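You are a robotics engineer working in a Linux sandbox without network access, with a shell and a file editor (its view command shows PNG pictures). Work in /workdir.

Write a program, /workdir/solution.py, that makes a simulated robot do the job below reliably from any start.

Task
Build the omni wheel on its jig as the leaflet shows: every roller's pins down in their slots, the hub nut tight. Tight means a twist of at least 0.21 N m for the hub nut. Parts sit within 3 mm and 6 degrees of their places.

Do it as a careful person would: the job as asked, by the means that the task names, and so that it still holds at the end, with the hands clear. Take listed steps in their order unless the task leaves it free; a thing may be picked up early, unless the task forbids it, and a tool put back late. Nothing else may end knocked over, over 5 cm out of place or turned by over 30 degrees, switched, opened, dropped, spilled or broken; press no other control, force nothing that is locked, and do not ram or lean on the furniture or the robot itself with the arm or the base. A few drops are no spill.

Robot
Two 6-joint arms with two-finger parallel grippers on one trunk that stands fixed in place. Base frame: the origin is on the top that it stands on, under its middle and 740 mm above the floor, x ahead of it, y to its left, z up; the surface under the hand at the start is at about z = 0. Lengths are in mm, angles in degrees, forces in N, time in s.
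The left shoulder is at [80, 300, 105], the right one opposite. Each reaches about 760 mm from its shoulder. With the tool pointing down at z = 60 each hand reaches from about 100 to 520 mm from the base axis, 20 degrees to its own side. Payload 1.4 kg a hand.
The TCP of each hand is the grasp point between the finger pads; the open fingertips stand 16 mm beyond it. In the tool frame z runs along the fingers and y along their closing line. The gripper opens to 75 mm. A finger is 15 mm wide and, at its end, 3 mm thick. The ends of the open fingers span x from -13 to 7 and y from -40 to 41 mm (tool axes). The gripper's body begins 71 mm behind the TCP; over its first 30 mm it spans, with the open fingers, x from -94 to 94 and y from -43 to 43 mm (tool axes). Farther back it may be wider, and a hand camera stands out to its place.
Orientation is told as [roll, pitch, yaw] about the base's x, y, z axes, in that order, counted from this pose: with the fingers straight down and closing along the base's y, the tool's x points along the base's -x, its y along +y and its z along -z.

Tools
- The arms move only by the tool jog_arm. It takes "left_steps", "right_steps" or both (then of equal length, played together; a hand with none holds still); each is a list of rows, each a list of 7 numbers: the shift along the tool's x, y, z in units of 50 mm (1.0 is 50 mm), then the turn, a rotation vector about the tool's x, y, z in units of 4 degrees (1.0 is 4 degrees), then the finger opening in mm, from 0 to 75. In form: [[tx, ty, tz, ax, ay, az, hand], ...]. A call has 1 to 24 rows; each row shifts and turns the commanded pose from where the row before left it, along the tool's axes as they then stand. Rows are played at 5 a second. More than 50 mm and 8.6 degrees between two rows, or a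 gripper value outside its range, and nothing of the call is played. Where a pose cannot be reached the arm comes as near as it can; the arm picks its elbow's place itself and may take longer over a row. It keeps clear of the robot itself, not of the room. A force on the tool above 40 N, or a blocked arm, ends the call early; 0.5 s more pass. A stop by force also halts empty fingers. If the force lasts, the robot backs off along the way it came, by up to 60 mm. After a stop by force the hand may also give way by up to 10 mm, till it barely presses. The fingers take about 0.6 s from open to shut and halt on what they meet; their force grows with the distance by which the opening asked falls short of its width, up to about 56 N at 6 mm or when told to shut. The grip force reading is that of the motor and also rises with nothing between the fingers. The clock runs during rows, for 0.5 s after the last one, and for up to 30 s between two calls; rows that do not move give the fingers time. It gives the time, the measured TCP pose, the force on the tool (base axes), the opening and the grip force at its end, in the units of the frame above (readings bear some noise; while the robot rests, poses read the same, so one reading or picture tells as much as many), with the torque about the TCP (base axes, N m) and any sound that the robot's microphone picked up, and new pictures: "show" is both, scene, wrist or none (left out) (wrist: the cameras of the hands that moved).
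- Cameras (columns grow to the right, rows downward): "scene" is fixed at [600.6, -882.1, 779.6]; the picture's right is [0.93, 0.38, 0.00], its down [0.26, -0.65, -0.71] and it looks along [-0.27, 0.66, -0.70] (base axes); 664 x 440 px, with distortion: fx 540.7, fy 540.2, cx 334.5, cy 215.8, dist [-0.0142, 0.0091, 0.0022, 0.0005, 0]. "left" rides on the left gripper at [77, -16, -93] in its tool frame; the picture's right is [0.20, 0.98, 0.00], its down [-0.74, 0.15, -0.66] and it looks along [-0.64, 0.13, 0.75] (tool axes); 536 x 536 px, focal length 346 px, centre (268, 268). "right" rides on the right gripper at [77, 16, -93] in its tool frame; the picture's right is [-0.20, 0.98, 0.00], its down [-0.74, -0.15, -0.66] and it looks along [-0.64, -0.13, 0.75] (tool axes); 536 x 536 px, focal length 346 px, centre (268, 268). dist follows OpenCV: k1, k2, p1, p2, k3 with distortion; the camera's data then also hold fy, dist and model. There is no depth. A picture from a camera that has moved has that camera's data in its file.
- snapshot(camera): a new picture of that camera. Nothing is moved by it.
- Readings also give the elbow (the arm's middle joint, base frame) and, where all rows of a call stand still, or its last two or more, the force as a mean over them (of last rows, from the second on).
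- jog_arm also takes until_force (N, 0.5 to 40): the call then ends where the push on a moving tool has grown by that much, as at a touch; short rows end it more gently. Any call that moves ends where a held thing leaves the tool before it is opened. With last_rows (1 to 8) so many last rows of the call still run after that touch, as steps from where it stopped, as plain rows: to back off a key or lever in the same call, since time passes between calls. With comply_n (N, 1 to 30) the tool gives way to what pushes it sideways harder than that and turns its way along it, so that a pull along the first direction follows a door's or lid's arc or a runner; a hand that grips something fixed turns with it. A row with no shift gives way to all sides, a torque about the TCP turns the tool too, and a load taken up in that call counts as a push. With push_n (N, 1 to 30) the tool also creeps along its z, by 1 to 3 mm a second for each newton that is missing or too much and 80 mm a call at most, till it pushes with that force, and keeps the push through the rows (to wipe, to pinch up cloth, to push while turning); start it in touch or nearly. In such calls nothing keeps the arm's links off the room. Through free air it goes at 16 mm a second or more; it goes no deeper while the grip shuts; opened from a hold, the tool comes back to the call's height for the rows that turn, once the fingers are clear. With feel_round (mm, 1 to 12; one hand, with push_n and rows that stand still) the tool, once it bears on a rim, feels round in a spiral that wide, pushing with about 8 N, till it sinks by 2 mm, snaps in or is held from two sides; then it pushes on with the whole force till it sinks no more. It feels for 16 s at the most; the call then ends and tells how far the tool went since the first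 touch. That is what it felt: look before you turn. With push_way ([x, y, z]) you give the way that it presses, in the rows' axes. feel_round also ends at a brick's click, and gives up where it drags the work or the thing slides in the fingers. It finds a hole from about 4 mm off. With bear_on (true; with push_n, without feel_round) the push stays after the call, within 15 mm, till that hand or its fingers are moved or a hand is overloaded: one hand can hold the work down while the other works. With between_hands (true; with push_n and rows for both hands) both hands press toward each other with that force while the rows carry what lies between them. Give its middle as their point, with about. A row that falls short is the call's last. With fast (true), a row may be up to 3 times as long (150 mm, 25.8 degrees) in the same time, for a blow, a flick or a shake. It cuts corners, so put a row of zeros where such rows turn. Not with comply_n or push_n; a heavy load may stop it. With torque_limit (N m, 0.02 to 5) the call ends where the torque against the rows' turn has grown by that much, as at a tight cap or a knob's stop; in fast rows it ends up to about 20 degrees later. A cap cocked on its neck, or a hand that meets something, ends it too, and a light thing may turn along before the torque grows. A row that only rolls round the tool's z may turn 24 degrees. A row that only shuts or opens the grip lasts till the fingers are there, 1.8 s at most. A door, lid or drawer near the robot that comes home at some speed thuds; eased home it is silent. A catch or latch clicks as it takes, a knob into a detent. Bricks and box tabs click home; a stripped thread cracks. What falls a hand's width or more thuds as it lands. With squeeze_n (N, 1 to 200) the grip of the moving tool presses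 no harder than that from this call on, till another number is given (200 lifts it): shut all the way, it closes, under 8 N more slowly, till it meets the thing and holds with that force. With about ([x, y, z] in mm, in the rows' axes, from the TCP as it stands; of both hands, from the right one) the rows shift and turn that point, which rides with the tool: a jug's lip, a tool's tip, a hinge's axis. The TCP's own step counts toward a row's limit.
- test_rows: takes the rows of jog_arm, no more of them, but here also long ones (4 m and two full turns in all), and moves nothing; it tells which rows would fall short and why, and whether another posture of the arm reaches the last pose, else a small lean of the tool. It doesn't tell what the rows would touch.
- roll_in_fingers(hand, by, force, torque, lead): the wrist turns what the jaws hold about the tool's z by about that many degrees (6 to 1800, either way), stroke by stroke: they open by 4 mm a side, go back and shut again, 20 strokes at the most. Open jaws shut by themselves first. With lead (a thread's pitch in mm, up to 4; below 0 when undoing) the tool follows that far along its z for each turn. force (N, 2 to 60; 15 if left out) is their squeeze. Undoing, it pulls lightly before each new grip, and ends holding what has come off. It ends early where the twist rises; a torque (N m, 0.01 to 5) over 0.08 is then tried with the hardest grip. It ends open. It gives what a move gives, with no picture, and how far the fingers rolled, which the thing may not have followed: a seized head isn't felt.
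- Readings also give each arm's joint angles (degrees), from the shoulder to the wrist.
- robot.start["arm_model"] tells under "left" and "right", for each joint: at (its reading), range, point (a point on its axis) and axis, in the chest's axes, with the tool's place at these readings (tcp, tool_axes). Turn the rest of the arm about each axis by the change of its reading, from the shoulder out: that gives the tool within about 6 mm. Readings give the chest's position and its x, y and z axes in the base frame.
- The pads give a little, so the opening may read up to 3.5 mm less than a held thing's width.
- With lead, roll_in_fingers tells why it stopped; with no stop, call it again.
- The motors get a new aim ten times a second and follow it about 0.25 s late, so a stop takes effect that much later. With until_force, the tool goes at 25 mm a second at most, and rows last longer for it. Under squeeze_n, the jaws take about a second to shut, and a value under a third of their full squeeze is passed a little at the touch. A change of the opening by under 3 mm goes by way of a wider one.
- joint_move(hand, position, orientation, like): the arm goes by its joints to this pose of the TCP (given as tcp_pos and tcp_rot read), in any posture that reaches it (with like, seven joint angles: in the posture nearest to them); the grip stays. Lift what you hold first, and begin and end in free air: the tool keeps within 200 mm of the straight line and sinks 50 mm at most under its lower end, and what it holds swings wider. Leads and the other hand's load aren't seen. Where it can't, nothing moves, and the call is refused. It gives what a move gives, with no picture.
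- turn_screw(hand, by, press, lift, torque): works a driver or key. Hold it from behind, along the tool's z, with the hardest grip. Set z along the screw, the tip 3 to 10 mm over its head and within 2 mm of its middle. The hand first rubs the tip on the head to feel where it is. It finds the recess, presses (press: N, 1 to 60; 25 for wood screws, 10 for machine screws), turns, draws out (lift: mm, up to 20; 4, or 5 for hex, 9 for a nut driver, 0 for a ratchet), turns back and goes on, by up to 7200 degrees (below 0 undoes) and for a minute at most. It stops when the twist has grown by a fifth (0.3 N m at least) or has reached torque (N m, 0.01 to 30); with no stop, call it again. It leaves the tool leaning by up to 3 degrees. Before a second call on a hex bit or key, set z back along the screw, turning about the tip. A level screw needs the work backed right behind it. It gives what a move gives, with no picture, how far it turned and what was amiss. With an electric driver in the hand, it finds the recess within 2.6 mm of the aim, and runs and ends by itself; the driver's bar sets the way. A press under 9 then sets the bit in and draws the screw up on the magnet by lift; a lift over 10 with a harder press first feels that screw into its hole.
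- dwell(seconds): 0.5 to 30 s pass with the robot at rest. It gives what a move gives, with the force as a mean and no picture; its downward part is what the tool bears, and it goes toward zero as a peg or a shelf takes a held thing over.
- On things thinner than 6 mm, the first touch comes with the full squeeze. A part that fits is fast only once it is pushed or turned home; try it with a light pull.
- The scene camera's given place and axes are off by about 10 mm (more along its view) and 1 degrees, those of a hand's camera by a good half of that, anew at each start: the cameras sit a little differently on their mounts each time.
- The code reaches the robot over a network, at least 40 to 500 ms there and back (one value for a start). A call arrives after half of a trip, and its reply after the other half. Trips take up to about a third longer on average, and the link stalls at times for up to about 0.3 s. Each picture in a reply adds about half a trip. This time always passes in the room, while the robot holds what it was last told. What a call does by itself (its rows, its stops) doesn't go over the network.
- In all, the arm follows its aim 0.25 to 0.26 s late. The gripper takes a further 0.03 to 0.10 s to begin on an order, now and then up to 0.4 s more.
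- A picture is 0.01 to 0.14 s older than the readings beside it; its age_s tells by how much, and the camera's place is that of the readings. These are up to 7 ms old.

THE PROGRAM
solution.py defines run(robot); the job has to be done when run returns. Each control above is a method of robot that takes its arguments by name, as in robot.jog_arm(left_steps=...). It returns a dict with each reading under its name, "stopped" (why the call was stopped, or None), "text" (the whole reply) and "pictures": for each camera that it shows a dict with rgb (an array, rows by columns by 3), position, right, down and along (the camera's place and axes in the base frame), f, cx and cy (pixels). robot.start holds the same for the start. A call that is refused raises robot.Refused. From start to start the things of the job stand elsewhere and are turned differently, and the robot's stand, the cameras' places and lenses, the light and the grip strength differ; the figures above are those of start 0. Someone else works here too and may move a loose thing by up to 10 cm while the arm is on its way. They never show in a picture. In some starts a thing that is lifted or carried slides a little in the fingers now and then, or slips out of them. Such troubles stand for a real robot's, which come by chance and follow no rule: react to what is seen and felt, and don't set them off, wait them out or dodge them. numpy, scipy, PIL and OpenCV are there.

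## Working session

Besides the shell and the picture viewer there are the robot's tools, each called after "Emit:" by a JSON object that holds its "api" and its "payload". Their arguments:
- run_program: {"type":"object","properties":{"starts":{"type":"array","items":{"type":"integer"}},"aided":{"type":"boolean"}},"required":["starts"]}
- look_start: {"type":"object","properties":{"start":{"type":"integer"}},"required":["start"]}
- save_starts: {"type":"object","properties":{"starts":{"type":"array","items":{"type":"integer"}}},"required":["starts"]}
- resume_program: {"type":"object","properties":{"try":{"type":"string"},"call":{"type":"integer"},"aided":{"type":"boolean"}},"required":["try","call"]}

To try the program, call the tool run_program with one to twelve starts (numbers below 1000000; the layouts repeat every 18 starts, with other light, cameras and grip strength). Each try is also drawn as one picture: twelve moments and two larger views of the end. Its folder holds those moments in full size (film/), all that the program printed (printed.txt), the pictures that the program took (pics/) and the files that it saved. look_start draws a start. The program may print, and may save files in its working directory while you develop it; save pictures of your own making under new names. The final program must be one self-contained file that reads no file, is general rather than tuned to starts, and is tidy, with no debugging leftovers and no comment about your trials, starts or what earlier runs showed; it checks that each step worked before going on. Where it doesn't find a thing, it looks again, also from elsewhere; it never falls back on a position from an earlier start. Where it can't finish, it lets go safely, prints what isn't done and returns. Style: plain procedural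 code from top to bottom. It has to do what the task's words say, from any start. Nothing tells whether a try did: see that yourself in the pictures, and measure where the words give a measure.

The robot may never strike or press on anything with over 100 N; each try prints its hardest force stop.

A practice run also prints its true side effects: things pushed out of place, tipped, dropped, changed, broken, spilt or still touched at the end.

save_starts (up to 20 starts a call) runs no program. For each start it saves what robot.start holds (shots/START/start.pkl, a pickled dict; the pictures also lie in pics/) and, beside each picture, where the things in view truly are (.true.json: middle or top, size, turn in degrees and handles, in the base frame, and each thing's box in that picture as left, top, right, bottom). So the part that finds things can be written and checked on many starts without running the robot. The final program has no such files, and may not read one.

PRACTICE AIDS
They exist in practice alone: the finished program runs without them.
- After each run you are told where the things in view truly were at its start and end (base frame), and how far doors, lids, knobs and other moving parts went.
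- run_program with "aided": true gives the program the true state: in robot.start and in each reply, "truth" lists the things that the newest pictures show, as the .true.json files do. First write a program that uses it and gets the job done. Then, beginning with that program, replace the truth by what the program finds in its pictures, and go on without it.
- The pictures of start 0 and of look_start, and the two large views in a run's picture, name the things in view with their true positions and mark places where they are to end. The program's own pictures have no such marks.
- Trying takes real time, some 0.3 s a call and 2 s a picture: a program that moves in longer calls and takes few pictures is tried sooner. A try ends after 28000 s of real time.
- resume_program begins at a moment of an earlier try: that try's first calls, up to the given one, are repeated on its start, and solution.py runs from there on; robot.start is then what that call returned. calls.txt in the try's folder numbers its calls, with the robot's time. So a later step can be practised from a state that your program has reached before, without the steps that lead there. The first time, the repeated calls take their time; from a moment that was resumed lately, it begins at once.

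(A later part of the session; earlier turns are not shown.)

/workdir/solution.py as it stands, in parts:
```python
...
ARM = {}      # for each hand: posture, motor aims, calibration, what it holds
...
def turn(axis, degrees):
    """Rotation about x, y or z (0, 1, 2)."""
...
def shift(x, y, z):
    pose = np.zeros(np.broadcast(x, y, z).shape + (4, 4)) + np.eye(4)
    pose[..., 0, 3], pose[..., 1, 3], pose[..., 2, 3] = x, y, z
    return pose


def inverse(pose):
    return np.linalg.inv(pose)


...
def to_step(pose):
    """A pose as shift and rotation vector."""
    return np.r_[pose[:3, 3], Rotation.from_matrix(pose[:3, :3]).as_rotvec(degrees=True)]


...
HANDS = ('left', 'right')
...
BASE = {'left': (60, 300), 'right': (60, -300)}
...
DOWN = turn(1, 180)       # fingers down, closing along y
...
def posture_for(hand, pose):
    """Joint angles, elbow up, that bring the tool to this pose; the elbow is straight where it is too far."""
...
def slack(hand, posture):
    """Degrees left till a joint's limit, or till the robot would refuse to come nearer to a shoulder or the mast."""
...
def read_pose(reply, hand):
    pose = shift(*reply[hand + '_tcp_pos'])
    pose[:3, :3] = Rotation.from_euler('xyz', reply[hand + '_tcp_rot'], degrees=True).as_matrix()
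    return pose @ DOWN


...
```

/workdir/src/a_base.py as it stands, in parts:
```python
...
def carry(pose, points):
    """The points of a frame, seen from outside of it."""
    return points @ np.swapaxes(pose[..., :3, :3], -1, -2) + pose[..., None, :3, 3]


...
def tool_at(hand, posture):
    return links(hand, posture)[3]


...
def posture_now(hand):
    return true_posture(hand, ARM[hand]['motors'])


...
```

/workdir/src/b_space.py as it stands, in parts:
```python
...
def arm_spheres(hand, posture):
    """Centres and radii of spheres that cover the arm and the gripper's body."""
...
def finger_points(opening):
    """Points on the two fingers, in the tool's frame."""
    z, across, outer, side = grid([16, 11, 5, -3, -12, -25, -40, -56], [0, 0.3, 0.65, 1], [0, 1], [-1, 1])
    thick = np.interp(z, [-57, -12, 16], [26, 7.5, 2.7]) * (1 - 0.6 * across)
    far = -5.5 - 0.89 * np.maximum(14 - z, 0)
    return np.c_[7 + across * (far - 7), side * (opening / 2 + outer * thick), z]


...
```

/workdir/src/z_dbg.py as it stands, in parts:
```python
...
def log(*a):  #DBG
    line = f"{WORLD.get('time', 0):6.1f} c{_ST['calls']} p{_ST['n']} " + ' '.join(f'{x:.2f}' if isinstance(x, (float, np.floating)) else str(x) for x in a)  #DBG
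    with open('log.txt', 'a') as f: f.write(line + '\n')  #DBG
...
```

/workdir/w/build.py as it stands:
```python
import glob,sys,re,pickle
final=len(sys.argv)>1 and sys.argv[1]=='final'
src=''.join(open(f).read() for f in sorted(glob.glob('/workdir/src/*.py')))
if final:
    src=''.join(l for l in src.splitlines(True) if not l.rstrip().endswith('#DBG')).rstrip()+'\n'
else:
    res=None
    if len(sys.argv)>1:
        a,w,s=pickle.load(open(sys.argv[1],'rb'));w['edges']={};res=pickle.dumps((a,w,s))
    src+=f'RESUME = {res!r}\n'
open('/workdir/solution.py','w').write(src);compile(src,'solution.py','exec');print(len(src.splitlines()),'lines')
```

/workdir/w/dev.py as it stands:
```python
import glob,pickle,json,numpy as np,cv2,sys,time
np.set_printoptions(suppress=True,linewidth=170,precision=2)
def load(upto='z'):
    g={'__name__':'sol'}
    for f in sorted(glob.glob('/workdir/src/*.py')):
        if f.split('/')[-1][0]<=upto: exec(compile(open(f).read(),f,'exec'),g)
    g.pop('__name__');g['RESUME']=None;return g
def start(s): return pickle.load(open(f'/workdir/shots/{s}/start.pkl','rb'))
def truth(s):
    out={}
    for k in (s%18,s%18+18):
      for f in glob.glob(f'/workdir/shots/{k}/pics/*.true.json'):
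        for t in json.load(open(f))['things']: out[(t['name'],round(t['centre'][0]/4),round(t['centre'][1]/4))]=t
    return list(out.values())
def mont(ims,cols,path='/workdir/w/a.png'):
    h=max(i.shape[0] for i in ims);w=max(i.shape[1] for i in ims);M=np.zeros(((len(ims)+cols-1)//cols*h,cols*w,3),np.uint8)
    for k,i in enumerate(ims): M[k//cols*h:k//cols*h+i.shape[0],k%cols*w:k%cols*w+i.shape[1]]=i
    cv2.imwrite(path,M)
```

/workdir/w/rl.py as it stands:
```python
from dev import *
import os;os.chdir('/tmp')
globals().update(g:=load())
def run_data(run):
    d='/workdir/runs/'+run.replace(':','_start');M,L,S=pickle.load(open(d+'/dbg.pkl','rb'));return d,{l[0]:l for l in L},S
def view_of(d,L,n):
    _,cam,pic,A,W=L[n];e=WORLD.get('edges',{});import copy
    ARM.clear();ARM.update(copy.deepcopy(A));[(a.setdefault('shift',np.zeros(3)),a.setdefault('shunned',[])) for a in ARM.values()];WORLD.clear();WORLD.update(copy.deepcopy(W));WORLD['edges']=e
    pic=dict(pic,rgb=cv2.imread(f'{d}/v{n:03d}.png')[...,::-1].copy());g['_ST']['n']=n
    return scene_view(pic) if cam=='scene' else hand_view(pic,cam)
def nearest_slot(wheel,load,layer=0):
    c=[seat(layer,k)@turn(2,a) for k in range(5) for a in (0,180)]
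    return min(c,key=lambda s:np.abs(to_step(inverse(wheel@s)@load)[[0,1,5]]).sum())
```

```bash
cd /workdir; cut -c1-200 runs/036_start111/log.txt | grep -v -E "park|STRAYS|collar|CHECKPOINT|PLAN nut" | sed -n '62,200p'
```

```text
1060.7 c464 p180 take settled [25.8 32.5 33.6  1.3 -0.1  5.0] [-85.3  17.8 106.0  16.2  11.7  13.5]
1063.8 c465 p180 take: not held 0.00
1063.8 c465 p180 SHUN left [-85.4  17.8 106.0  16.2  11.9  13.7]
1077.7 c469 p180 travel right [ 93.0  -9.0 115.0  82.0  -1.0 -28.0] 1
1087.0 c473 p182 travel left [-95.0 -47.0 154.0  17.0  -4.0 106.0] 1
1100.1 c478 p184 RIGHTING 177.65 -> 97 47.23 right 131 [256.0  44.0  16.7]
1100.1 c478 p184 travel right [ 44.0  34.0  61.0  69.0  -2.0 100.0] 4
1135.9 c480 p185 travel right [ 81.0  16.0 120.0  81.0  -5.0   7.0] 4
1143.6 c482 p185 STOP None ['right hand out of reach, approached as far as the arm can'] 46.10 [ 0.6 -0.1  0.3]
1143.6 c482 p185 SHUN right [ 81.5  17.3 130.0  69.7  -5.9   7.5]
1147.0 c484 p186 RIGHTING 177.65 -> 97 57.32 right 131 [256.0  44.0  16.7]
1147.0 c484 p186 travel right [ 58.0  10.0 127.0  78.0 -12.0  19.0] 1
1179.6 c485 p186 STOP None ['right hand out of reach, approached as far as the arm can'] 46.10 [ 0.1 -1.2 -0.7]
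1179.6 c485 p186 SHUN right [ 60.5  11.9 136.6  66.3 -13.5  20.6]
1182.8 c487 p187 RIGHTING 177.65 -> 97 66.46 left 19 [ 40.0 116.0  16.7]
1182.8 c487 p187 travel left [-41.0  10.0  91.0  71.0  -2.0  97.0] 1
1219.6 c490 p188 travel left [-89.0  16.0 113.0   4.0   6.0   4.0] 2
1223.3 c491 p188 STOP None ['left hand out of reach, approached as far as the arm can'] 46.20 [0.3 0.9 0.9]
1223.3 c491 p188 SHUN left [-89.6  25.2 109.4  -1.6   5.1   3.9]
1231.6 c494 p189 RIGHTING 177.65 -> 97 75.05 left 19 [ 40.0 116.0  16.7]
1231.6 c494 p189 travel left [-97.0  18.0 110.0   8.0 -17.0 -18.0] 3
1265.2 c495 p189 STOP None ['left hand out of reach, approached as far as the arm can'] 46.20 [1.1 0.1 0.6]
1265.2 c496 p190 take nut [-11.6  -1.8 -38.8   0.9  -1.3  -2.9] at [  47.6 -194.2   23.8] [-0.0  0.0 -1.0]
1266.7 c497 p190 STOP None ['left hand out of reach, approached as far as the arm can'] 46.20 [0.9 0.3 1.0]
1266.7 c498 p191 take nut [-10.9  -2.3 -38.4   0.8  -0.1  -2.8] at [  48.2 -195.6   23.9] [-0.0  0.0 -1.0]
1268.0 c499 p191 STOP None ['left hand out of reach, approached as far as the arm can'] 46.20 [ 1.0 -0.1  0.1]
1268.9 c500 p191 STOP None ['left hand out of reach, approached as far as the arm can'] 46.20 [0.2 0.6 0.4]
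1269.8 c501 p191 STOP None ['left hand out of reach, approached as far as the arm can'] 46.20 [0.4 0.6 0.5]
1270.7 c502 p191 STOP None ['left hand out of reach, approached as far as the arm can'] 46.20 [ 0.1 -1.1  0.7]
1271.6 c503 p191 STOP None ['left hand out of reach, approached as far as the arm can'] 46.20 [0.4 1.2 0.1]
1271.6 c503 p191 take settled [-7.3 19.0 33.8 -0.7  2.3  1.3] [-95.9  17.4 108.8   9.5 -15.0 -21.0]
1274.9 c504 p191 take: not held 0.20
1274.9 c504 p191 SHUN left [-95.9  17.5 109.0   9.0 -15.1 -20.6]
1277.6 c506 p191 STOP None ['left hand out of reach, approached as far as the arm can'] 36.90 [-0.7 -0.6  0.1]
1285.0 c508 p191 travel right [ 90.0 -12.0 117.0  82.0   1.0  28.0] 1
1291.8 c512 p193 RIGHTING 178.78 -> 97 50.91 left 19 [ 76.0 116.0  16.7]
1325.4 c513 p193 travel left [-82.0  21.0 103.0  19.0  26.0  29.0] 1
1329.9 c514 p193 STOP None ['left hand out of reach, approached as far as the arm can'] 45.70 [-0.5  0.2 -0.1]
1329.9 c515 p194 take nut [ -1.0   7.2 -57.2  -1.4   4.7  -4.9] at [  46.9 -196.3   22.3] [-0.0  0.0 -1.0]
1331.2 c516 p194 STOP None ['left hand out of reach, approached as far as the arm can'] 45.70 [0.1 0.1 0.0]
1331.2 c517 p195 take nut [ -1.4   7.1 -56.5  -1.5   5.0  -4.7] at [  47.1 -195.7   22.8] [-0.0  0.0 -1.0]
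1332.4 c518 p195 STOP None ['left hand out of reach, approached as far as the arm can'] 45.70 [ 0.2 -0.1  0.7]
1333.3 c519 p195 STOP None ['left hand out of reach, approached as far as the arm can'] 45.70 [0.7 0.2 0.4]
1334.2 c520 p195 STOP None ['left hand out of reach, approached as far as the arm can'] 45.70 [-0.7  0.8  0.0]
1335.1 c521 p195 STOP None ['left hand out of reach, approached as far as the arm can'] 45.70 [ 0.1 -0.2  1.4]
1336.0 c522 p195 STOP None ['left hand out of reach, approached as far as the arm can'] 45.70 [ 1.2 -0.3  1.5]
1336.0 c522 p195 take settled [27.4 32.9 36.8  5.8 -0.4  4.2] [-81.3  19.6 102.5  21.4  24.5  25.1]
1339.3 c523 p195 take: not held 0.00
1339.3 c523 p195 SHUN left [-81.4  19.6 102.8  20.8  24.7  25.1]
1353.2 c527 p195 travel right [ 92.0  -9.0 115.0  82.0  -1.0 -28.0] 1
1362.5 c531 p197 travel left [-95.0 -47.0 154.0  17.0  -4.0 106.0] 1
1375.7 c536 p199 RIGHTING 178.02 -> 97 53.46 right 129 [256.0  44.0  16.7]
1375.7 c536 p199 travel right [ 44.0  34.0  60.0  70.0  -2.0 100.0] 4
1411.4 c538 p200 travel right [118.0  19.0 120.0  81.0   8.0 -12.0] 6
1424.6 c541 p200 STOP None ['right hand out of reach, approached as far as the arm can'] 46.10 [ 0.4 -0.2  0.1]
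1424.6 c541 p200 SHUN right [116.5  20.2 129.6  70.5   8.8 -12.8]
1432.3 c544 p201 RIGHTING 178.02 -> 97 65.16 left 19 [ 40.0 116.0  16.7]
1432.3 c544 p201 travel left [-41.0  10.0  91.0  71.0  -2.0  97.0] 1
1465.5 c546 p202 travel left [-97.0  18.0 110.0   8.0 -17.0 -18.0] 3
1474.2 c548 p202 STOP None ['left hand out of reach, approached as far as the arm can'] 46.00 [-1.0  0.4  1.0]
1474.2 c549 p203 take nut [-12.1  -4.6 -39.7   1.1   0.4   0.4] at [  50.9 -196.1   23.0] [-0.0  0.0 -1.0]
1475.6 c550 p203 STOP None ['left hand out of reach, approached as far as the arm can'] 46.00 [0.0 0.5 0.1]
1475.6 c551 p204 take nut [-11.9  -4.9 -39.2   0.8   0.2   0.7] at [  50.8 -195.7   23.3] [-0.0  0.0 -1.0]
1476.9 c552 p204 STOP None ['left hand out of reach, approached as far as the arm can'] 46.00 [-0.5 -0.1  0.8]
1477.8 c553 p204 STOP None ['left hand out of reach, approached as far as the arm can'] 46.00 [-1.0  0.0  0.9]
1478.7 c554 p204 STOP None ['left hand out of reach, approached as far as the arm can'] 46.00 [-0.7 -0.1  0.4]
1479.7 c555 p204 STOP None ['left hand out of reach, approached as far as the arm can'] 46.00 [-0.2  0.1  0.4]
1480.5 c556 p204 STOP None ['left hand out of reach, approached as far as the arm can'] 46.00 [0.1 0.1 0.1]
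1480.5 c556 p204 take settled [-9.5 18.3 35.1  0.2  0.1 -1.0] [-96.4  17.6 108.6   9.1 -15.7 -17.6]
1483.8 c557 p204 take: not held 0.20
1483.8 c557 p204 SHUN left [-96.4  17.6 109.4   7.9 -15.9 -17.7]
1486.3 c559 p204 STOP None ['left hand out of reach, approached as far as the arm can'] 37.10 [-0.3  0.6  0.5]
1488.0 c560 p204 STOP None ['left hand out of reach, approached as far as the arm can'] 37.10 [-0.6  0.3 -0.1]
1493.4 c561 p204 travel right [ 90.0 -12.0 117.0  82.0   1.0  28.0] 1
1499.4 c565 p206 RIGHTING 179.63 -> 97 50.51 left 19 [ 76.0 116.0  16.7]
1532.6 c566 p206 travel left [-80.0  25.0  96.0  27.0  34.0  42.0] 1
1537.3 c567 p206 STOP None ['left hand out of reach, approached as far as the arm can'] 45.90 [-0.5  1.1  1.5]
1537.3 c567 p206 SHUN left [-82.8  31.3  96.0  19.6  32.0  39.5]
1542.8 c569 p207 RIGHTING 179.63 -> 97 62.17 left 129 [ 256.0 -244.0   16.7]
1542.8 c569 p207 travel left [-71.0  43.0  76.0  57.0  40.0 -96.0] 4
1577.0 c570 p207 STOP None ['left hand out of reach, approached as far as the arm can'] 46.00 [-1.5  2.7 -0.5]
1577.0 c570 p207 SHUN left [ -73.7   46.3   79.8   47.4   39.2 -100.0]
1582.1 c572 p208 RIGHTING 179.63 -> 97 73.72 left 17 [ 76.0 116.0  16.7]
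1582.1 c572 p208 travel left [-99.0  24.0  97.0  26.0 -24.0 -31.0] 2
1617.5 c574 p209 take nut [  2.3   2.5 -37.1  -0.9   2.3   0.1] at [  49.6 -197.1   23.1] [ 0.0  0.0 -1.0]
1618.8 c575 p209 STOP None ['left hand out of reach, approached as far as the arm can'] 46.00 [0.4 1.0 0.1]
1618.8 c576 p210 take nut [  1.4   2.1 -36.2  -0.7   1.8  -0.1] at [  49.1 -196.8   23.3] [ 0.0  0.0 -1.0]
1620.1 c577 p210 STOP None ['left hand out of reach, approached as far as the arm can'] 46.00 [-0.4  0.3  0.3]
1621.0 c578 p210 STOP None ['left hand out of reach, approached as far as the arm can'] 46.00 [-0.3 -0.5  0.2]
1621.9 c579 p210 STOP None ['left hand out of reach, approached as far as the arm can'] 46.00 [-1.0 -0.4  0.4]
1622.8 c580 p210 STOP None ['left hand out of reach, approached as far as the arm can'] 46.00 [-0.2  0.6  0.4]
1623.7 c581 p210 STOP None ['left hand out of reach, approached as far as the arm can'] 46.00 [ 0.5  0.1 -0.1]
1623.7 c581 p210 take settled [-9.7 23.3 25.8  1.8  0.5  0.6] [-98.4  24.1  97.1  25.5 -23.5 -32.0]
1626.8 c582 p210 take: not held 0.20
1626.8 c582 p210 SHUN left [-98.4  24.1  97.0  25.5 -23.5 -32.0]
1637.9 c586 p210 travel right [ 91.0 -11.0 117.0  82.0   1.0  28.0] 1
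1644.8 c590 p212 RIGHTING 179.30 -> 97 58.76 left 19 [ 76.0 116.0  16.7]
1678.7 c591 p212 travel left [-78.0  32.0  84.0  42.0  40.0  58.0] 1
1684.0 c592 p212 STOP None ['left hand out of reach, approached as far as the arm can'] 46.30 [-0.5  1.1 -0.5]
1684.0 c592 p212 SHUN left [-81.4  36.7  85.7  33.7  38.7  53.9]
1689.8 c594 p213 RIGHTING 179.30 -> 97 70.27 left 19 [ 76.0 116.0  16.7]
1689.8 c594 p213 travel left [-86.0  18.0 109.0  12.0  15.0  16.0] 3
1724.4 c595 p213 STOP None ['left hand out of reach, approached as far as the arm can'] 46.30 [1.0 0.0 0.0]
1724.4 c596 p214 take nut [ -6.1   2.3 -42.1   0.7  -0.3   0.3] at [  48.6 -195.0   23.8] [ 0.0  0.0 -1.0]
1725.9 c597 p214 STOP None ['left hand out of reach, approached as far as the arm can'] 46.30 [0.7 0.3 0.0]
1725.9 c598 p215 take nut [ -3.1   2.3 -38.6   0.8   0.3   0.3] at [  48.0 -194.9   23.6] [-0.0  0.0 -1.0]
1727.3 c599 p215 STOP None ['left hand out of reach, approached as far as the arm can'] 46.30 [1.5 0.3 0.0]
1728.2 c600 p215 STOP None ['left hand out of reach, approached as far as the arm can'] 46.30 [-0.3  0.5  0.3]
1729.1 c601 p215 STOP None ['left hand out of reach, approached as far as the arm can'] 46.30 [-0.6  1.1  0.4]
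1730.0 c602 p215 STOP None ['left hand out of reach, approached as far as the arm can'] 46.30 [0.1 0.3 0.5]
1730.9 c603 p215 STOP None ['left hand out of reach, approached as far as the arm can'] 46.30 [ 0.2  1.0 -0.3]
1730.9 c603 p215 take settled [ 9.8 23.4 29.2  0.4  0.2 -0.8] [-85.7  17.9 108.4  11.0  16.4  16.6]
1734.0 c604 p215 take: not held 0.00
1734.0 c604 p215 SHUN left [-85.7  17.9 108.4  11.0  16.4  16.5]
1743.0 c607 p215 travel right [ 61.0 -41.0 132.0  82.0  -4.0  60.0] 1
1749.9 c611 p217 RIGHTING 178.26 -> 97 60.61 right 131 [256.0  44.0  16.7]
1749.9 c611 p217 travel right [ 44.0  34.0  60.0  70.0  -2.0 100.0] 4
1789.9 c614 p218 travel right [ 81.0  13.0 120.0  80.0  -5.0   8.0] 2
1794.9 c615 p218 STOP None ['right hand out of reach, approached as far as the arm can'] 46.10 [ 1.1  0.1 -0.8]
1794.9 c616 p219 take nut [  2.6  -1.2 -48.7  -2.6  -5.0   0.3] at [  52.1 -195.5   15.9] [ 0.0  0.1 -1.0]
1796.2 c617 p219 STOP None ['right hand out of reach, approached as far as the arm can'] 46.10 [ 0.2  0.2 -0.3]
1796.2 c618 p220 take nut [  3.0  -1.1 -48.7  -2.5  -5.3   0.4] at [  51.8 -195.4   15.9] [ 0.0  0.1 -1.0]
1797.4 c619 p220 STOP None ['right hand out of reach, approached as far as the arm can'] 46.10 [1.4 0.9 0.0]
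1798.5 c620 p220 STOP None ['right hand out of reach, approached as far as the arm can'] 46.10 [-0.6 -0.8 -0.1]
1799.6 c621 p220 STOP None ['right hand out of reach, approached as far as the arm can'] 46.10 [ 0.3 -0.6  0.5]
1800.7 c622 p220 STOP None ['right hand out of reach, approached as far as the arm can'] 46.10 [ 0.5 -0.3 -0.1]
1802.1 c623 p220 STOP stopped in row 4 (right hand): the force on the tool passed its limit at 40 N (the readings are from after the stop); the commanded pose is now the measured one [] 46.10 [-0.1  0
1802.1 c623 p220 take settled [ 1.0 12.8 18.8 -8.4  5.4 -0.4] [ 81.0  27.6 119.0  80.4  -6.6   6.3]
1805.4 c624 p220 take: not held 0.10
1805.4 c624 p220 SHUN right [ 81.5  27.3 119.0  79.4  -6.6   6.5]
1809.0 c626 p220 travel right [ 78.0 -26.0 124.0  81.0  -0.0  38.0] 1
1816.2 c630 p222 RIGHTING 178.59 -> 97 59.50 right 131 [256.0  44.0  16.7]
1816.2 c630 p222 travel right [156.0  -6.0 140.0  74.0  20.0 -31.0] 4
1851.5 c631 p222 STOP None ['right hand out of reach, approached as far as the arm can'] 46.20 [0.5 0.0 0.5]
1851.5 c631 p222 SHUN right [151.1  -3.1 149.1  60.5  21.8 -35.5]
1853.3 c632 p222 STOP None ['right hand out of reach, approached as far as the arm can'] 46.20 [ 0.7  0.1 -0.1]
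1861.1 c635 p223 RIGHTING 178.59 -> 97 70.41 left 129 [292.0 512.0  16.7]
1861.1 c635 p223 travel left [-40.0  20.0  77.0  83.0  -0.0  98.0] 3
1900.0 c638 p224 travel left [-70.0  59.0  49.0  80.0  41.0 -80.0] 2
```

```bash
cd /workdir; python3 w/build.py >/dev/null; cat >> solution.py <<'E'
def run(robot):
    for hand in HANDS:
        now = read_pose(robot.start, hand)
        for name, p0, d, yaw, op in [('end x-closing', (60,-140,18), (0,-2,0), 90, 46), ('end y-closing', (60,-110,18), (0,-2,0), 0, 46),
                                     ('above', (60,-195,80), (0,0,-2.5), 90, 46), ('side', (160,-225,18), (-2,0,0), 0, 46),
                                     ('end shut', (60,-140,18), (0,-2,0), 90, 0),
                                     ('mast', (110,0,18), (-2,0,0), 0, 46)]:
            best = None
            for flip in (0, 180):
                R = turn(2, yaw + flip) @ DOWN
                s = slack(hand, posture_for(hand, shift(*p0) @ R))
                if best is None or s > best[0]: best = s, R
            poses = [now, shift(250, p0[1]/2 + BASE[hand][1]/2, 120) @ best[1]] + [shift(*(np.array(p0) + k * np.array(d))) @ best[1] for k in range(23)]
            rows = [(to_step(inverse(a) @ b) / [50, 50, 50, 4, 4, 4]).tolist() + [op] for a, b in zip(poses, poses[1:])]
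            try:
                r = robot.test_rows(**{hand + '_steps': rows})
                print(hand, name, p0, d, round(float(best[0]), 1), best[1][:3, 0].round(), '\n   ', r['text'][:420].replace('\n', ' | '))
            except Exception as e:
                print(hand, name, 'ERR', e)
E
```

```text
(no output)
```

Emit:
{"api": "resume_program", "payload": {"try": "035_start111", "call": 390}}

```text
start 111: the program crashed; ended at 704 s after 0 calls; force stops 0; side effects: none; picture: runs/037_start111/film.png
truly, at the start (base frame, mm): middle spoke plate middle [674.0, 277.0, 16.0], turned -129.0 degrees; cover plate middle [299.0, -38.0, 10.0], turned 24.0 degrees; roller middle [421.0, 325.0, 16.0], turned -145.0 degrees; roller middle [384.0, 298.0, 16.0], turned -145.0 degrees; roller middle [346.0, 272.0, 16.0], turned -145.0 degrees; roller middle [309.0, 245.0, 16.0], turned -145.0 degrees; roller middle [271.0, 219.0, 16.0], turned -145.0 degrees; roller middle [227.0, 163.0, 16.0], turned -133.0 degrees; roller middle [196.0, 129.0, 16.0], turned -133.0 degrees; roller middle [165.0, 96.0, 16.0], turned -133.0 degrees; roller middle [133.0, 62.0, 16.0], turned -133.0 degrees; roller middle [102.0, 28.0, 16.0], turned -133.0 degrees; hub nut middle [77.0, -89.0, 8.0], turned -26.0 degrees; roller holder middle [346.0, 272.0, 9.0], turned -145.0 degrees; wheel hub middle [383.0, 114.0, 72.0], turned -135.0 degrees; roller holder middle [165.0, 96.0, 9.0], turned -133.0 degrees
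truly, at the end (base frame, mm): middle spoke plate middle [381.0, 113.0, 70.0], turned -136.0 degrees; cover plate middle [382.0, 114.0, 88.0], turned 80.0 degrees; roller middle [390.0, 161.0, 51.0], turned -99.0 degrees; roller middle [333.0, 106.0, 75.0], turned -172.0 degrees; roller middle [425.0, 91.0, 75.0], turned -28.0 degrees; roller middle [347.0, 79.0, 51.0], turned -136.0 degrees; roller middle [338.0, 136.0, 51.0], turned 153.0 degrees; roller middle [403.0, 69.0, 51.0], turned -64.0 degrees; roller middle [373.0, 65.0, 75.0], turned -100.0 degrees; roller middle [359.0, 157.0, 75.0], turned -64.0 degrees; roller middle [430.0, 120.0, 51.0], turned -172.0 degrees; roller middle [417.0, 147.0, 75.0], turned -136.0 degrees; hub nut middle [53.0, -194.0, 8.0], turned -8.0 degrees; wheel hub middle [383.0, 114.0, 72.0], turned -135.0 degrees; roller holder middle [346.0, 272.0, 9.0], turned -145.0 degrees; roller holder middle [164.0, 96.0, 9.0], turned -133.0 degrees
Traceback (most recent call last):
  File "solution.py", line 2237, in run
    s = slack(hand, posture_for(hand, shift(*p0) @ R))
  File "solution.py", line 193, in slack
    motors = motors_for(hand, posture)
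  File "solution.py", line 188, in motors_for
    return posture_for(hand, shift(*-ARM[hand]['shift']) @ tool_at(hand, posture - ARM[hand]['offset']))
                                     ~~~^^^^^^
KeyError: 'left'
```

```bash
cd /workdir; python3 - <<'E'
s=open('solution.py').read()
s=s.replace("""def run(robot):
    for hand in HANDS:
        now = read_pose(robot.start, hand)
""","""def run(robot):
    r0 = robot.dwell(seconds=0.5)
    for hand in HANDS:
        ARM[hand] = {'offset': np.zeros(6), 'shift': np.zeros(3)}
        now = read_pose(r0, hand)
""")
open('solution.py','w').write(s)
E
```

```text
(no output)
```

Emit:
{"api": "resume_program", "payload": {"try": "035_start111", "call": 390}}

```text
start 111: the program ran to its end; ended at 707 s after 13 calls; force stops 0; side effects: none; picture: runs/038_start111/film.png
truly, at the start (base frame, mm): middle spoke plate middle [674.0, 277.0, 16.0], turned -129.0 degrees; cover plate middle [299.0, -38.0, 10.0], turned 24.0 degrees; roller middle [421.0, 325.0, 16.0], turned -145.0 degrees; roller middle [384.0, 298.0, 16.0], turned -145.0 degrees; roller middle [346.0, 272.0, 16.0], turned -145.0 degrees; roller middle [309.0, 245.0, 16.0], turned -145.0 degrees; roller middle [271.0, 219.0, 16.0], turned -145.0 degrees; roller middle [227.0, 163.0, 16.0], turned -133.0 degrees; roller middle [196.0, 129.0, 16.0], turned -133.0 degrees; roller middle [165.0, 96.0, 16.0], turned -133.0 degrees; roller middle [133.0, 62.0, 16.0], turned -133.0 degrees; roller middle [102.0, 28.0, 16.0], turned -133.0 degrees; hub nut middle [77.0, -89.0, 8.0], turned -26.0 degrees; roller holder middle [346.0, 272.0, 9.0], turned -145.0 degrees; wheel hub middle [383.0, 114.0, 72.0], turned -135.0 degrees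; roller holder middle [165.0, 96.0, 9.0], turned -133.0 degrees
truly, at the end (base frame, mm): middle spoke plate middle [381.0, 113.0, 70.0], turned -136.0 degrees; cover plate middle [382.0, 114.0, 88.0], turned 80.0 degrees; roller middle [390.0, 161.0, 51.0], turned -99.0 degrees; roller middle [333.0, 106.0, 75.0], turned -172.0 degrees; roller middle [425.0, 91.0, 75.0], turned -28.0 degrees; roller middle [347.0, 79.0, 51.0], turned -136.0 degrees; roller middle [338.0, 136.0, 51.0], turned 153.0 degrees; roller middle [403.0, 69.0, 51.0], turned -64.0 degrees; roller middle [373.0, 65.0, 75.0], turned -100.0 degrees; roller middle [359.0, 157.0, 75.0], turned -64.0 degrees; roller middle [430.0, 120.0, 51.0], turned -172.0 degrees; roller middle [417.0, 147.0, 75.0], turned -136.0 degrees; hub nut middle [53.0, -194.0, 8.0], turned -8.0 degrees; wheel hub middle [383.0, 114.0, 72.0], turned -135.0 degrees; roller holder middle [346.0, 272.0, 9.0], turned -145.0 degrees; roller holder middle [164.0, 96.0, 9.0], turned -133.0 degrees
5.1 [-1.0  0.0 -0.0] 
    left hand would fall short: row 5, 6, 7, 8, 9, 10, 11, 12, 13, 14, 15, 16, 17, 18, 19, 20, 21, 22, 23, 24 (row 5: the arm would meet the robot's body; short by 3.0 mm and 0.0 degrees; no clear posture reaches the last pose from here; it does with the tool turned by [11.0, 11.0, 0.0] degrees about the base axes)
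right end x-closing (60, -140, 18) (0, -2, 0) -1.5 [-0.0 -1.0 -0.0] 
    right hand would fall short: row 2, 3, 4, 5, 6, 7, 8, 9, 10, 11, 12, 13, 14, 15, 16, 17, 18, 19, 20, 21, 22, 23, 24 (row 2: the arm would meet the robot's body; short by 81.0 mm and 0.0 degrees; no clear posture reaches the last pose from here; it does with the tool turned by [-30.0, 0.0, 0.0] degrees about the base axes)
right end y-closing (60, -110, 18) (0, -2, 0) 18.7 [-1.0  0.0 -0.0] 
    right hand would fall short: row 14, 15, 16, 17, 18, 19, 20, 21, 22, 23, 24 (row 14: the arm would meet the robot's body; short by 5.0 mm and 0.0 degrees; no clear posture reaches the last pose from here)
right above (60, -195, 80) (0, 0, -2.5) -18.7 [-0.0 -1.0 -0.0] 
    right hand would fall short: row 2, 3, 4, 5, 6, 7, 8, 9, 10, 11, 12, 13, 14, 15, 16, 17, 18, 19, 20, 21, 22, 23, 24 (row 2: the arm would meet the robot's body; short by 51.0 mm and 0.0 degrees; no clear posture reaches the last pose from here; it does with the tool turned by [-30.0, 0.0, 0.0] degrees about the base axes)
right side (160, -225, 18) (-2, 0, 0) 2.9 [-1.0  0.0 -0.0] 
    right hand would fall short: row 19, 20, 21, 22, 23, 24 (row 19: the arm would meet the robot's body; short by 4.0 mm and 0.0 degrees; no clear posture reaches the last pose from here; it does with the tool turned by [-11.0, 11.0, 0.0] degrees about the base axes)
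right end shut (60, -140, 18) (0, -2, 0) -1.5 [-0.0 -1.0 -0.0] 
    right hand would fall short: row 2, 3, 4, 5, 6, 7, 8, 9, 10, 11, 12, 13, 14, 15, 16, 17, 18, 19, 20, 21, 22, 23, 24 (row 2: the arm would meet the robot's body; short by 81.0 mm and 0.0 degrees; no clear posture reaches the last pose from here; it does with the tool turned by [-30.0, 0.0, 0.0] degrees about the base axes)
right mast (110, 0, 18) (-2, 0, 0) -5.1 [-1.0  0.0 -0.0] 
    right hand would fall short: row 6, 7, 8, 9, 10, 11, 12, 13, 14, 15, 16, 17, 18, 19, 20, 21, 22, 23, 24 (row 6: the arm would meet the robot's body; short by 5.0 mm and 0.0 degrees; no clear posture reaches the last pose from here; it does with the tool turned by [-15.0, 0.0, 0.0] degrees about the base axes)
```

```bash
cd /workdir; sed -E 's/(, [0-9]+){6,}/.../' runs/038_start111/printed.txt | head -12
```

```text
left end x-closing (60, -140, 18) (0, -2, 0) -12.7 [ 0.0  1.0 -0.0] 
    left hand would fall short: row 2... (row 2: the arm would meet the other arm; short by 17.0 mm and 0.0 degrees; no clear posture reaches the last pose from here)
left end y-closing (60, -110, 18) (0, -2, 0) 15.6 [ 1.0 -0.0 -0.0] 
    left hand would fall short: row 1... (row 1: joint 6 at its end (1 is at the shoulder); short by 6.0 mm and 8.0 degrees; no clear posture reaches the last pose from here; it does with the tool turned by [-11.0, -11.0, 0.0] degrees about the base axes)
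left above (60, -195, 80) (0, 0, -2.5) -16.9 [ 0.0  1.0 -0.0] 
    left hand would fall short: row 2... (row 2: the arm would meet the other arm; short by 215.0 mm and 0.0 degrees; no clear posture reaches the last pose from here)
left side (160, -225, 18) (-2, 0, 0) -6.2 [-1.0  0.0 -0.0] 
    left hand would fall short: row 2... (row 2: the arm would meet the other arm; short by 145.0 mm and 0.0 degrees; no clear posture reaches the last pose from here; it does with the tool turned by [-15.0, 0.0, 0.0] degrees about the base axes)
left end shut (60, -140, 18) (0, -2, 0) -12.7 [ 0.0  1.0 -0.0] 
    left hand would fall short: row 2... (row 2: the arm would meet the other arm; short by 17.0 mm and 0.0 degrees; no clear posture reaches the last pose from here)
left mast (110, 0, 18) (-2, 0, 0) -5.1 [-1.0  0.0 -0.0] 
    left hand would fall short: row 5... (row 5: the arm would meet the robot's body; short by 3.0 mm and 0.0 degrees; no clear posture reaches the last pose from here; it does with the tool turned by [11.0, 11.0, 0.0] degrees about the base axes)
```

```bash
cd /workdir/w; cat > t81.py <<'E'
from rl import *
d,L,S=run_data('036:111')
for n in sorted(L):
    v=view_of(d,L,n)
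    h=v['hand']
    if h is None: continue
    q=ARM[h]['motors'];T=tool_at(h,q)
    if np.linalg.norm(T[:3,3]-[53,-194,10])>90: continue
    out=[]
    for op in (ARM[h]['opening'],75):
        P=carry(T,finger_points(op))
        b=np.maximum(np.abs(P-[60,-300,0])-[36,100,0],0)
        out.append(np.linalg.norm(b,axis=1).min())
    c,r=arm_spheres(h,q);b=np.maximum(np.abs(c-[60,-300,0])-[36,100,0],0)
    print(n,h,T[:3,3],'fingers',np.array(out),'body',(np.linalg.norm(b,axis=1)-r).min().round(),'col',(np.hypot(*(c[:,:2]-[60,-300]).T)-r)[c[:,2]<200].min().round(),'slack',slack(h,posture_now(h)).round(1))
E
python3 t81.py; grep -E "STOP" ../runs/036_start111/log.txt | awk '{print $3}' | uniq | tr '\n' ' '
```

```text
165 right [  67.3 -165.5   60.2] fingers [48.6 46.7] body 130.0 col 15.0 slack 3.9
166 right [  66.2 -169.0   58.0] fingers [44.9 42.9] body 126.0 col 15.0 slack 4.8
172 right [  91.4 -171.3   65.9] fingers [49.8 50.6] body 134.0 col 1.0 slack 7.7
173 right [  90.2 -172.2   65.3] fingers [48.8 49.6] body 132.0 col 1.0 slack 7.7
179 left [  54.0 -182.7   79.7] fingers [64.4 65.0] body 140.0 col 101.0 slack 11.7
180 left [  53.9 -182.6   78.9] fingers [63.6 64.2] body 139.0 col 101.0 slack 11.6
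190 left [  15.3 -191.2   83.9] fingers [66.5 65.9] body 141.0 col 123.0 slack 9.1
191 left [  15.2 -191.7   82.6] fingers [65.2 64.5] body 139.0 col 115.0 slack 9.2
194 left [  59.0 -181.4   81.9] fingers [66.7 67.1] body 138.0 col 110.0 slack 12.1
195 left [  58.9 -181.4   81.8] fingers [66.6 67.0] body 138.0 col 110.0 slack 12.2
203 left [  14.7 -192.4   83.1] fingers [66.9 66.8] body 139.0 col 119.0 slack 9.1
204 left [  14.7 -192.3   83.0] fingers [66.8 66.7] body 139.0 col 119.0 slack 9.1
209 left [  10.9 -190.6   69.9] fingers [54.6 56.3] body 134.0 col 104.0 slack 10.7
210 left [  10.6 -191.7   70.4] fingers [54.7 56.2] body 134.0 col 104.0 slack 10.5
214 left [  40.4 -187.6   81.1] fingers [65.7 67.8] body 135.0 col 113.0 slack 13.1
215 left [  39.7 -187.9   76.0] fingers [60.8 62.6] body 130.0 col 97.0 slack 12.7
219 right [  69.3 -168.4   64.3] fingers [51.4 50.2] body 135.0 col 3.0 slack 7.2
220 right [  69.0 -168.4   64.3] fingers [51.4 50.1] body 135.0 col 3.0 slack 7.2
235 left [  12.3 -193.5   73.9] fingers [58.3 60.8] body 137.0 col 91.0 slack 9.0
236 left [  13.7 -194.2   72.1] fingers [56.4 59.0] body 135.0 col 89.0 slack 8.5
242 left [  20.9 -189.3   80.1] fingers [64.8 65.3] body 138.0 col 114.0 slack 9.9
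243 left [  20.7 -189.5   80.2] fingers [64.8 65.3] body 138.0 col 114.0 slack 9.9
p163 p165 p166 p168 p169 p170 p171 p172 p173 p178 p179 p180 p185 p186 p188 p189 p190 p191 p193 p194 p195 p200 p202 p203 p204 p206 p207 p209 p210 p212 p213 p214 p215 p218 p219 p220 p222 p224 p226 p227 p229 p231 p232 p235 p236 p239 p241 p242 p243 p246 p247 
```

```bash
cd /workdir/w; python3 - <<'E'
import glob,re,numpy as np
np.set_printoptions(suppress=True,precision=1)
num=lambda s:np.array([float(x) for x in re.findall(r'-?\d+\.\d+|inf',s)])
R=[]
for f in sorted(glob.glob('/workdir/runs/0[123][0-9]_start*/log.txt')):
    n=int(f.split('/')[-2][:3])
    if n not in (19,20,22,24,35): continue
    L=open(f).read().split('\n');last=None
    for i,l in enumerate(L):
        if re.search(r' take (roller|nut|middle|cover) \[',l): last=num(l[l.index('['):])[:3];kind=l.split()[4]
        if 'take settled' in l:
            m=num(l[l.index('['):])[:3]
            R.append((np.linalg.norm(m),np.linalg.norm(last),kind,f.split('/')[-2],l.split()[2],m,L[i+1].split()[3:6]))
print(len(R),np.percentile([r[0] for r in R],[50,90,99]))
for r in sorted(R,key=lambda r:-r[0])[:8]: print(r)
print('before'); 
for r in sorted([r for r in R if r[2]!='roller'],key=lambda r:-r[1])[:8]: print(r)
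E
grep -n -E " p8[3-7] " ../runs/035_start93/log.txt | cut -c1-200; grep -n -E " p(5[6-9]|6[0-9]|7[0-6]) " ../runs/035_start108/log.txt | cut -c1-200
```

```text
816 [0.9 1.4 2.9]
(np.float64(18.386408023319834), np.float64(17.3418568786621), 'nut', '024_start95', 'p194', array([ 2.1,  4.1, 17.8]), ['take:', 'not', 'held'])
(np.float64(6.396092557178953), np.float64(17.930421077041107), 'middle', '024_start95', 'p69', array([1.1, 0.1, 6.3]), ['pulled', '[', '2.9'])
(np.float64(5.334791467339656), np.float64(6.757218362610462), 'nut', '024_start95', 'p199', array([-2.7, -0.1,  4.6]), ['held', '28.90', '[-0.2'])
(np.float64(5.193264869039514), np.float64(18.07235457819484), 'middle', '020_start59', 'p73', array([-0.1, -1.4, -5. ]), ['pulled', '[', '0.8'])
(np.float64(5.1019604075296385), np.float64(22.34412674507554), 'middle', '019_start41', 'p79', array([-2.3,  1.5, -4.3]), ['pulled', '[', '0.3'])
(np.float64(4.532107677449864), np.float64(12.591266814741081), 'middle', '024_start95', 'p94', array([0.6, 1.3, 4.3]), ['held', '24.90', '[-1.0'])
(np.float64(4.2343830719480255), np.float64(8.21522975941635), 'cover', '019_start48', 'p132', array([-1.6, -0.4, -3.9]), ['held', '33.70', '[-2.3'])
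(np.float64(3.6359317925395684), np.float64(21.46438911313341), 'middle', '024_start95', 'p81', array([-0.1, -0.5, -3.6]), ['pulled', '[-1.3', '-0.8'])
before
(np.float64(0.17320508075688776), np.float64(22.68611910398074), 'middle', '022_start77', 'p80', array([0.1, 0.1, 0.1]), ['pulled', '[', '0.3'])
(np.float64(5.1019604075296385), np.float64(22.34412674507554), 'middle', '019_start41', 'p79', array([-2.3,  1.5, -4.3]), ['pulled', '[', '0.3'])
(np.float64(3.6359317925395684), np.float64(21.46438911313341), 'middle', '024_start95', 'p81', array([-0.1, -0.5, -3.6]), ['pulled', '[-1.3', '-0.8'])
(np.float64(2.2759613353482084), np.float64(20.64969733434367), 'middle', '024_start95', 'p75', array([-1.3,  1.8, -0.5]), ['pulled', '[', '3.2'])
(np.float64(5.193264869039514), np.float64(18.07235457819484), 'middle', '020_start59', 'p73', array([-0.1, -1.4, -5. ]), ['pulled', '[', '0.8'])
(np.float64(6.396092557178953), np.float64(17.930421077041107), 'middle', '024_start95', 'p69', array([1.1, 0.1, 6.3]), ['pulled', '[', '2.9'])
(np.float64(18.386408023319834), np.float64(17.3418568786621), 'nut', '024_start95', 'p194', array([ 2.1,  4.1, 17.8]), ['take:', 'not', 'held'])
(np.float64(0.9486832980505139), np.float64(14.298601330200098), 'middle', '020_start59', 'p79', array([ 0.1,  0.5, -0.8]), ['held', '33.00', '['])
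144: 364.1 c203 p83 take middle [ -2.5   1.7 -42.3   0.0  -0.5  -0.3] at [ 185.2 -141.9    6.5] [ 0.0 -0.0  1.0]
145: 366.4 c205 p84 take middle [ -3.1   1.3 -10.6  -0.0  -0.5  -0.2] at [ 183.6 -142.1    6.7] [ 0.0 -0.0  1.0]
146: 371.5 c208 p84 take settled [ 0.2 -0.2  0.5  1.0  1.1  0.1] [-74.0  47.4  54.5  69.4   0.5  -1.7]
147: 375.1 c211 p85 held 24.30 [-0.3  0.0 -1.8  0.3 -2.4  0.0]
148: 375.1 c211 p85 travel left [-30.0  28.0  59.0  85.0  -0.0  -3.0] 2
149: 377.1 c212 p85 STOP None ['left hand out of reach, approached as far as the arm can'] 24.30 [ 0.6  0.5 -0.9]
150: 377.1 c212 p85 SHUN left [-29.7  25.9  78.1  68.5  -0.0  -2.7]
151: 377.1 c212 p85 SHUN left [-74.2  47.3  54.4  69.5   0.4  -1.7]
152: 377.1 c212 p85 SHUN left [-74.2  47.3  54.4  69.5   0.4  -1.7]
153: 377.1 c212 p85 PUT ASIDE True
154: 378.1 c213 p85 STOP None ['left hand out of reach, approached as far as the arm can'] 24.30 [ 0.7 -0.3 -1.4]
155: 378.1 c213 p85 travel left [-71.0  44.0  56.0  77.0  -7.0 -71.0] 1
101: 271.3 c133 p56    miss [-0.3 -0.0  2.0 -0.5  0.8  0.8] held [-0.8 -0.0  6.9] wheel [ 415.0 -147.5    0.3    0.0    0.1   25.3] [ 0.3  0.2 -0.1] 20.60
102: 275.5 c136 p57 SEATED [-0.9  0.2  0.8  0.0  1.1  0.4] 0.90
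103: 275.5 c136 p57 travel right [15.0 11.0 88.0 74.0 -1.0 99.0] 2
104: 280.7 c138 p58 SEATED [-1.1 -0.9 -1.9  0.0  3.0 -1.4] 0.96
105: 280.7 c138 p58 SEATED [-0.0 -0.6  4.3 -0.0 -1.0  0.7] 0.82
106: 280.7 c138 p58 SEATED [ 0.9 -0.3 -3.0  0.0 -3.0  0.4] 0.89
107: 280.7 c138 p58 SEATED [ 0.8 -1.2 -1.9 -0.0 -2.8  1.5] 0.90
108: 280.7 c138 p58 SEATED [-0.6 -1.9 -2.2  0.0  1.2 -0.4] 0.92
109: 280.7 c138 p58 STRAYS roller [array([ 15.1,  47.0,  56.2,   0.4,   1.7, -17.3])]
110: 280.7 c138 p58 travel right [22.0 13.0 75.0 76.0 -0.0 -1.0] 1
111: 286.2 c140 p59 SEATED [-0.5 -1.0  0.5  0.0 -0.7  0.7] 0.85
112: 286.2 c140 p59 SEATED [-1.2 -0.0  0.6 -0.0  0.9 -0.4] 0.85
113: 286.2 c140 p59 SEATED [-0.8  0.4  0.8  0.0  2.5  0.9] 0.98
114: 286.2 c140 p59 SEATED [ 1.3  0.7 -0.7  0.0 -3.0 -0.7] 0.94
115: 286.2 c140 p59 SEATED [ 0.7 -0.9  0.6  0.0 -3.0  0.4] 0.97
116: 286.2 c140 p59 STRAYS roller []
117: 286.2 c140 p59 CHECKPOINT middle cpu 45
118: 286.2 c140 p59 park right [-60.0 -18.0 110.0  78.0   0.0   0.0] True
119: 290.8 c141 p59 travel left [-42.0  29.0  68.0  83.0   0.0 -64.0] 1
120: 294.3 c143 p60 PLAN middle 9.42 [309.8  -1.3   1.4] 0
121: 294.3 c143 p60 park left [  0.0 -18.0 110.0  78.0   0.0   0.0] True
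122: 299.0 c144 p60 travel right [50.0 25.0 81.0 64.0 -1.0 -5.0] 3
123: 304.5 c146 p61 take middle [ -0.1  -1.7 -45.7  -0.2   0.0   0.7] at [307.6  -0.5   3.8] [0.0 0.0 1.0]
124: 307.4 c148 p62 take middle [-1.4 -1.2 -8.6 -0.1  0.2  0.1] at [306.5  -0.2   3.6] [0.0 0.0 1.0]
125: 313.2 c151 p62 take settled [ 0.3  0.3  1.1 -0.3  1.2  0.1] [50.4 28.6 85.9 56.5 -1.6 -4.8]
126: 317.2 c154 p63 held 23.90 [ 0.2 -0.2 -0.8 -1.2 -1.0 -0.1]
127: 317.2 c154 p63 SHUN right [50.5 28.6 85.9 56.5 -1.6 -4.8]
128: 317.2 c154 p63 SHUN right [50.5 28.6 85.9 56.5 -1.6 -4.8]
129: 317.2 c154 p63 SHUN right [50.5 28.6 85.9 56.5 -1.6 -4.8]
130: 317.2 c154 p63 PUT ASIDE True
131: 319.7 c155 p63 travel right [-33.0  -5.0 123.0  54.0   0.0   3.0] 2
132: 332.6 c163 p67 travel right [ 14.0  11.0  87.0  74.0  -1.0 100.0] 1
133: 338.0 c165 p68 travel right [22.0 14.0 74.0 76.0 -0.0 -1.0] 1
134: 343.8 c167 p69 STRAYS middle []
135: 343.8 c167 p69 travel right [ 14.0  11.0  87.0  74.0  -1.0 100.0] 1
136: 349.4 c169 p70 SEATED [-1.1 -1.0 -2.1  0.0  2.9 -1.2] 0.93
137: 349.4 c169 p70 SEATED [-0.0 -0.6  3.8 -0.0 -1.7  0.6] 0.80
138: 349.4 c169 p70 SEATED [ 0.9 -0.4 -3.0  0.0 -3.8  0.7] 0.90
139: 349.4 c169 p70 SEATED [ 0.6 -1.3 -2.1  0.0 -2.0  0.4] 0.90
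140: 349.4 c169 p70 SEATED [-0.6 -1.7 -1.8  0.0  1.6 -0.4] 0.96
141: 349.4 c169 p70 STRAYS roller [array([ 15.2,  46.9,  55.1,  -0.1,   1.8, -17.4])]
142: 349.4 c169 p70 travel right [22.0 14.0 74.0 76.0 -0.0 -1.0] 1
143: 354.6 c171 p71 SEATED [-0.7 -0.8  0.9 -0.0  2.3 -0.4] 0.72
144: 354.6 c171 p71 SEATED [-1.1  0.0  0.7 -0.0  1.1 -0.5] 0.79
145: 354.6 c171 p71 SEATED [-0.9  0.4  0.6  0.0  2.5  0.8] 1.00
146: 354.6 c171 p71 SEATED [ 1.2  0.7 -0.9  0.0 -2.9 -0.8] 0.99
147: 354.6 c171 p71 SEATED [ 0.7 -0.9  0.6  0.0 -2.9  0.4] 0.93
148: 354.6 c171 p71 STRAYS roller []
149: 354.6 c171 p71 CHECKPOINT middle cpu 50
150: 354.6 c171 p71 travel right [-31.0  11.0  94.0  83.0  -0.0 -17.0] 1
151: 358.5 c173 p72 PLAN middle 7.58 [ 251.6 -424.2    1.9] 0
152: 358.5 c173 p72 travel right [-33.0 -10.0 121.0  59.0   1.0   3.0] 1
153: 361.9 c175 p73 take middle [  1.7  -0.6 -48.3  -0.3  -0.0  -0.6] at [ 254.2 -424.3    0.7] [-0.0 -0.0  1.0]
154: 364.9 c177 p74 take middle [-0.7 -0.5 -6.9 -0.1  0.5  0.1] at [ 254.2 -423.8    0.6] [-0.0 -0.0  1.0]
155: 367.2 c178 p74 take settled [0.7 0.1 0.1 1.1 1.1 0.0] [-32.8  -4.2 127.1  48.7   0.3   3.4]
156: 370.9 c181 p75 held 24.00 [-0.2 -0.4 -0.1 -1.9 -0.6  0.1]
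157: 370.9 c181 p75 SHUN right [-32.8  -4.2 127.0  48.7   0.4   3.4]
158: 370.9 c181 p75 SHUN right [-32.8  -4.2 127.0  48.7   0.4   3.4]
159: 370.9 c181 p75 SHUN right [-32.8  -4.2 127.0  48.7   0.4   3.4]
160: 370.9 c181 p75 PUT ASIDE True
161: 373.4 c182 p75 travel right [-29.0  19.0  96.0  57.0  -0.0   7.0] 1
```

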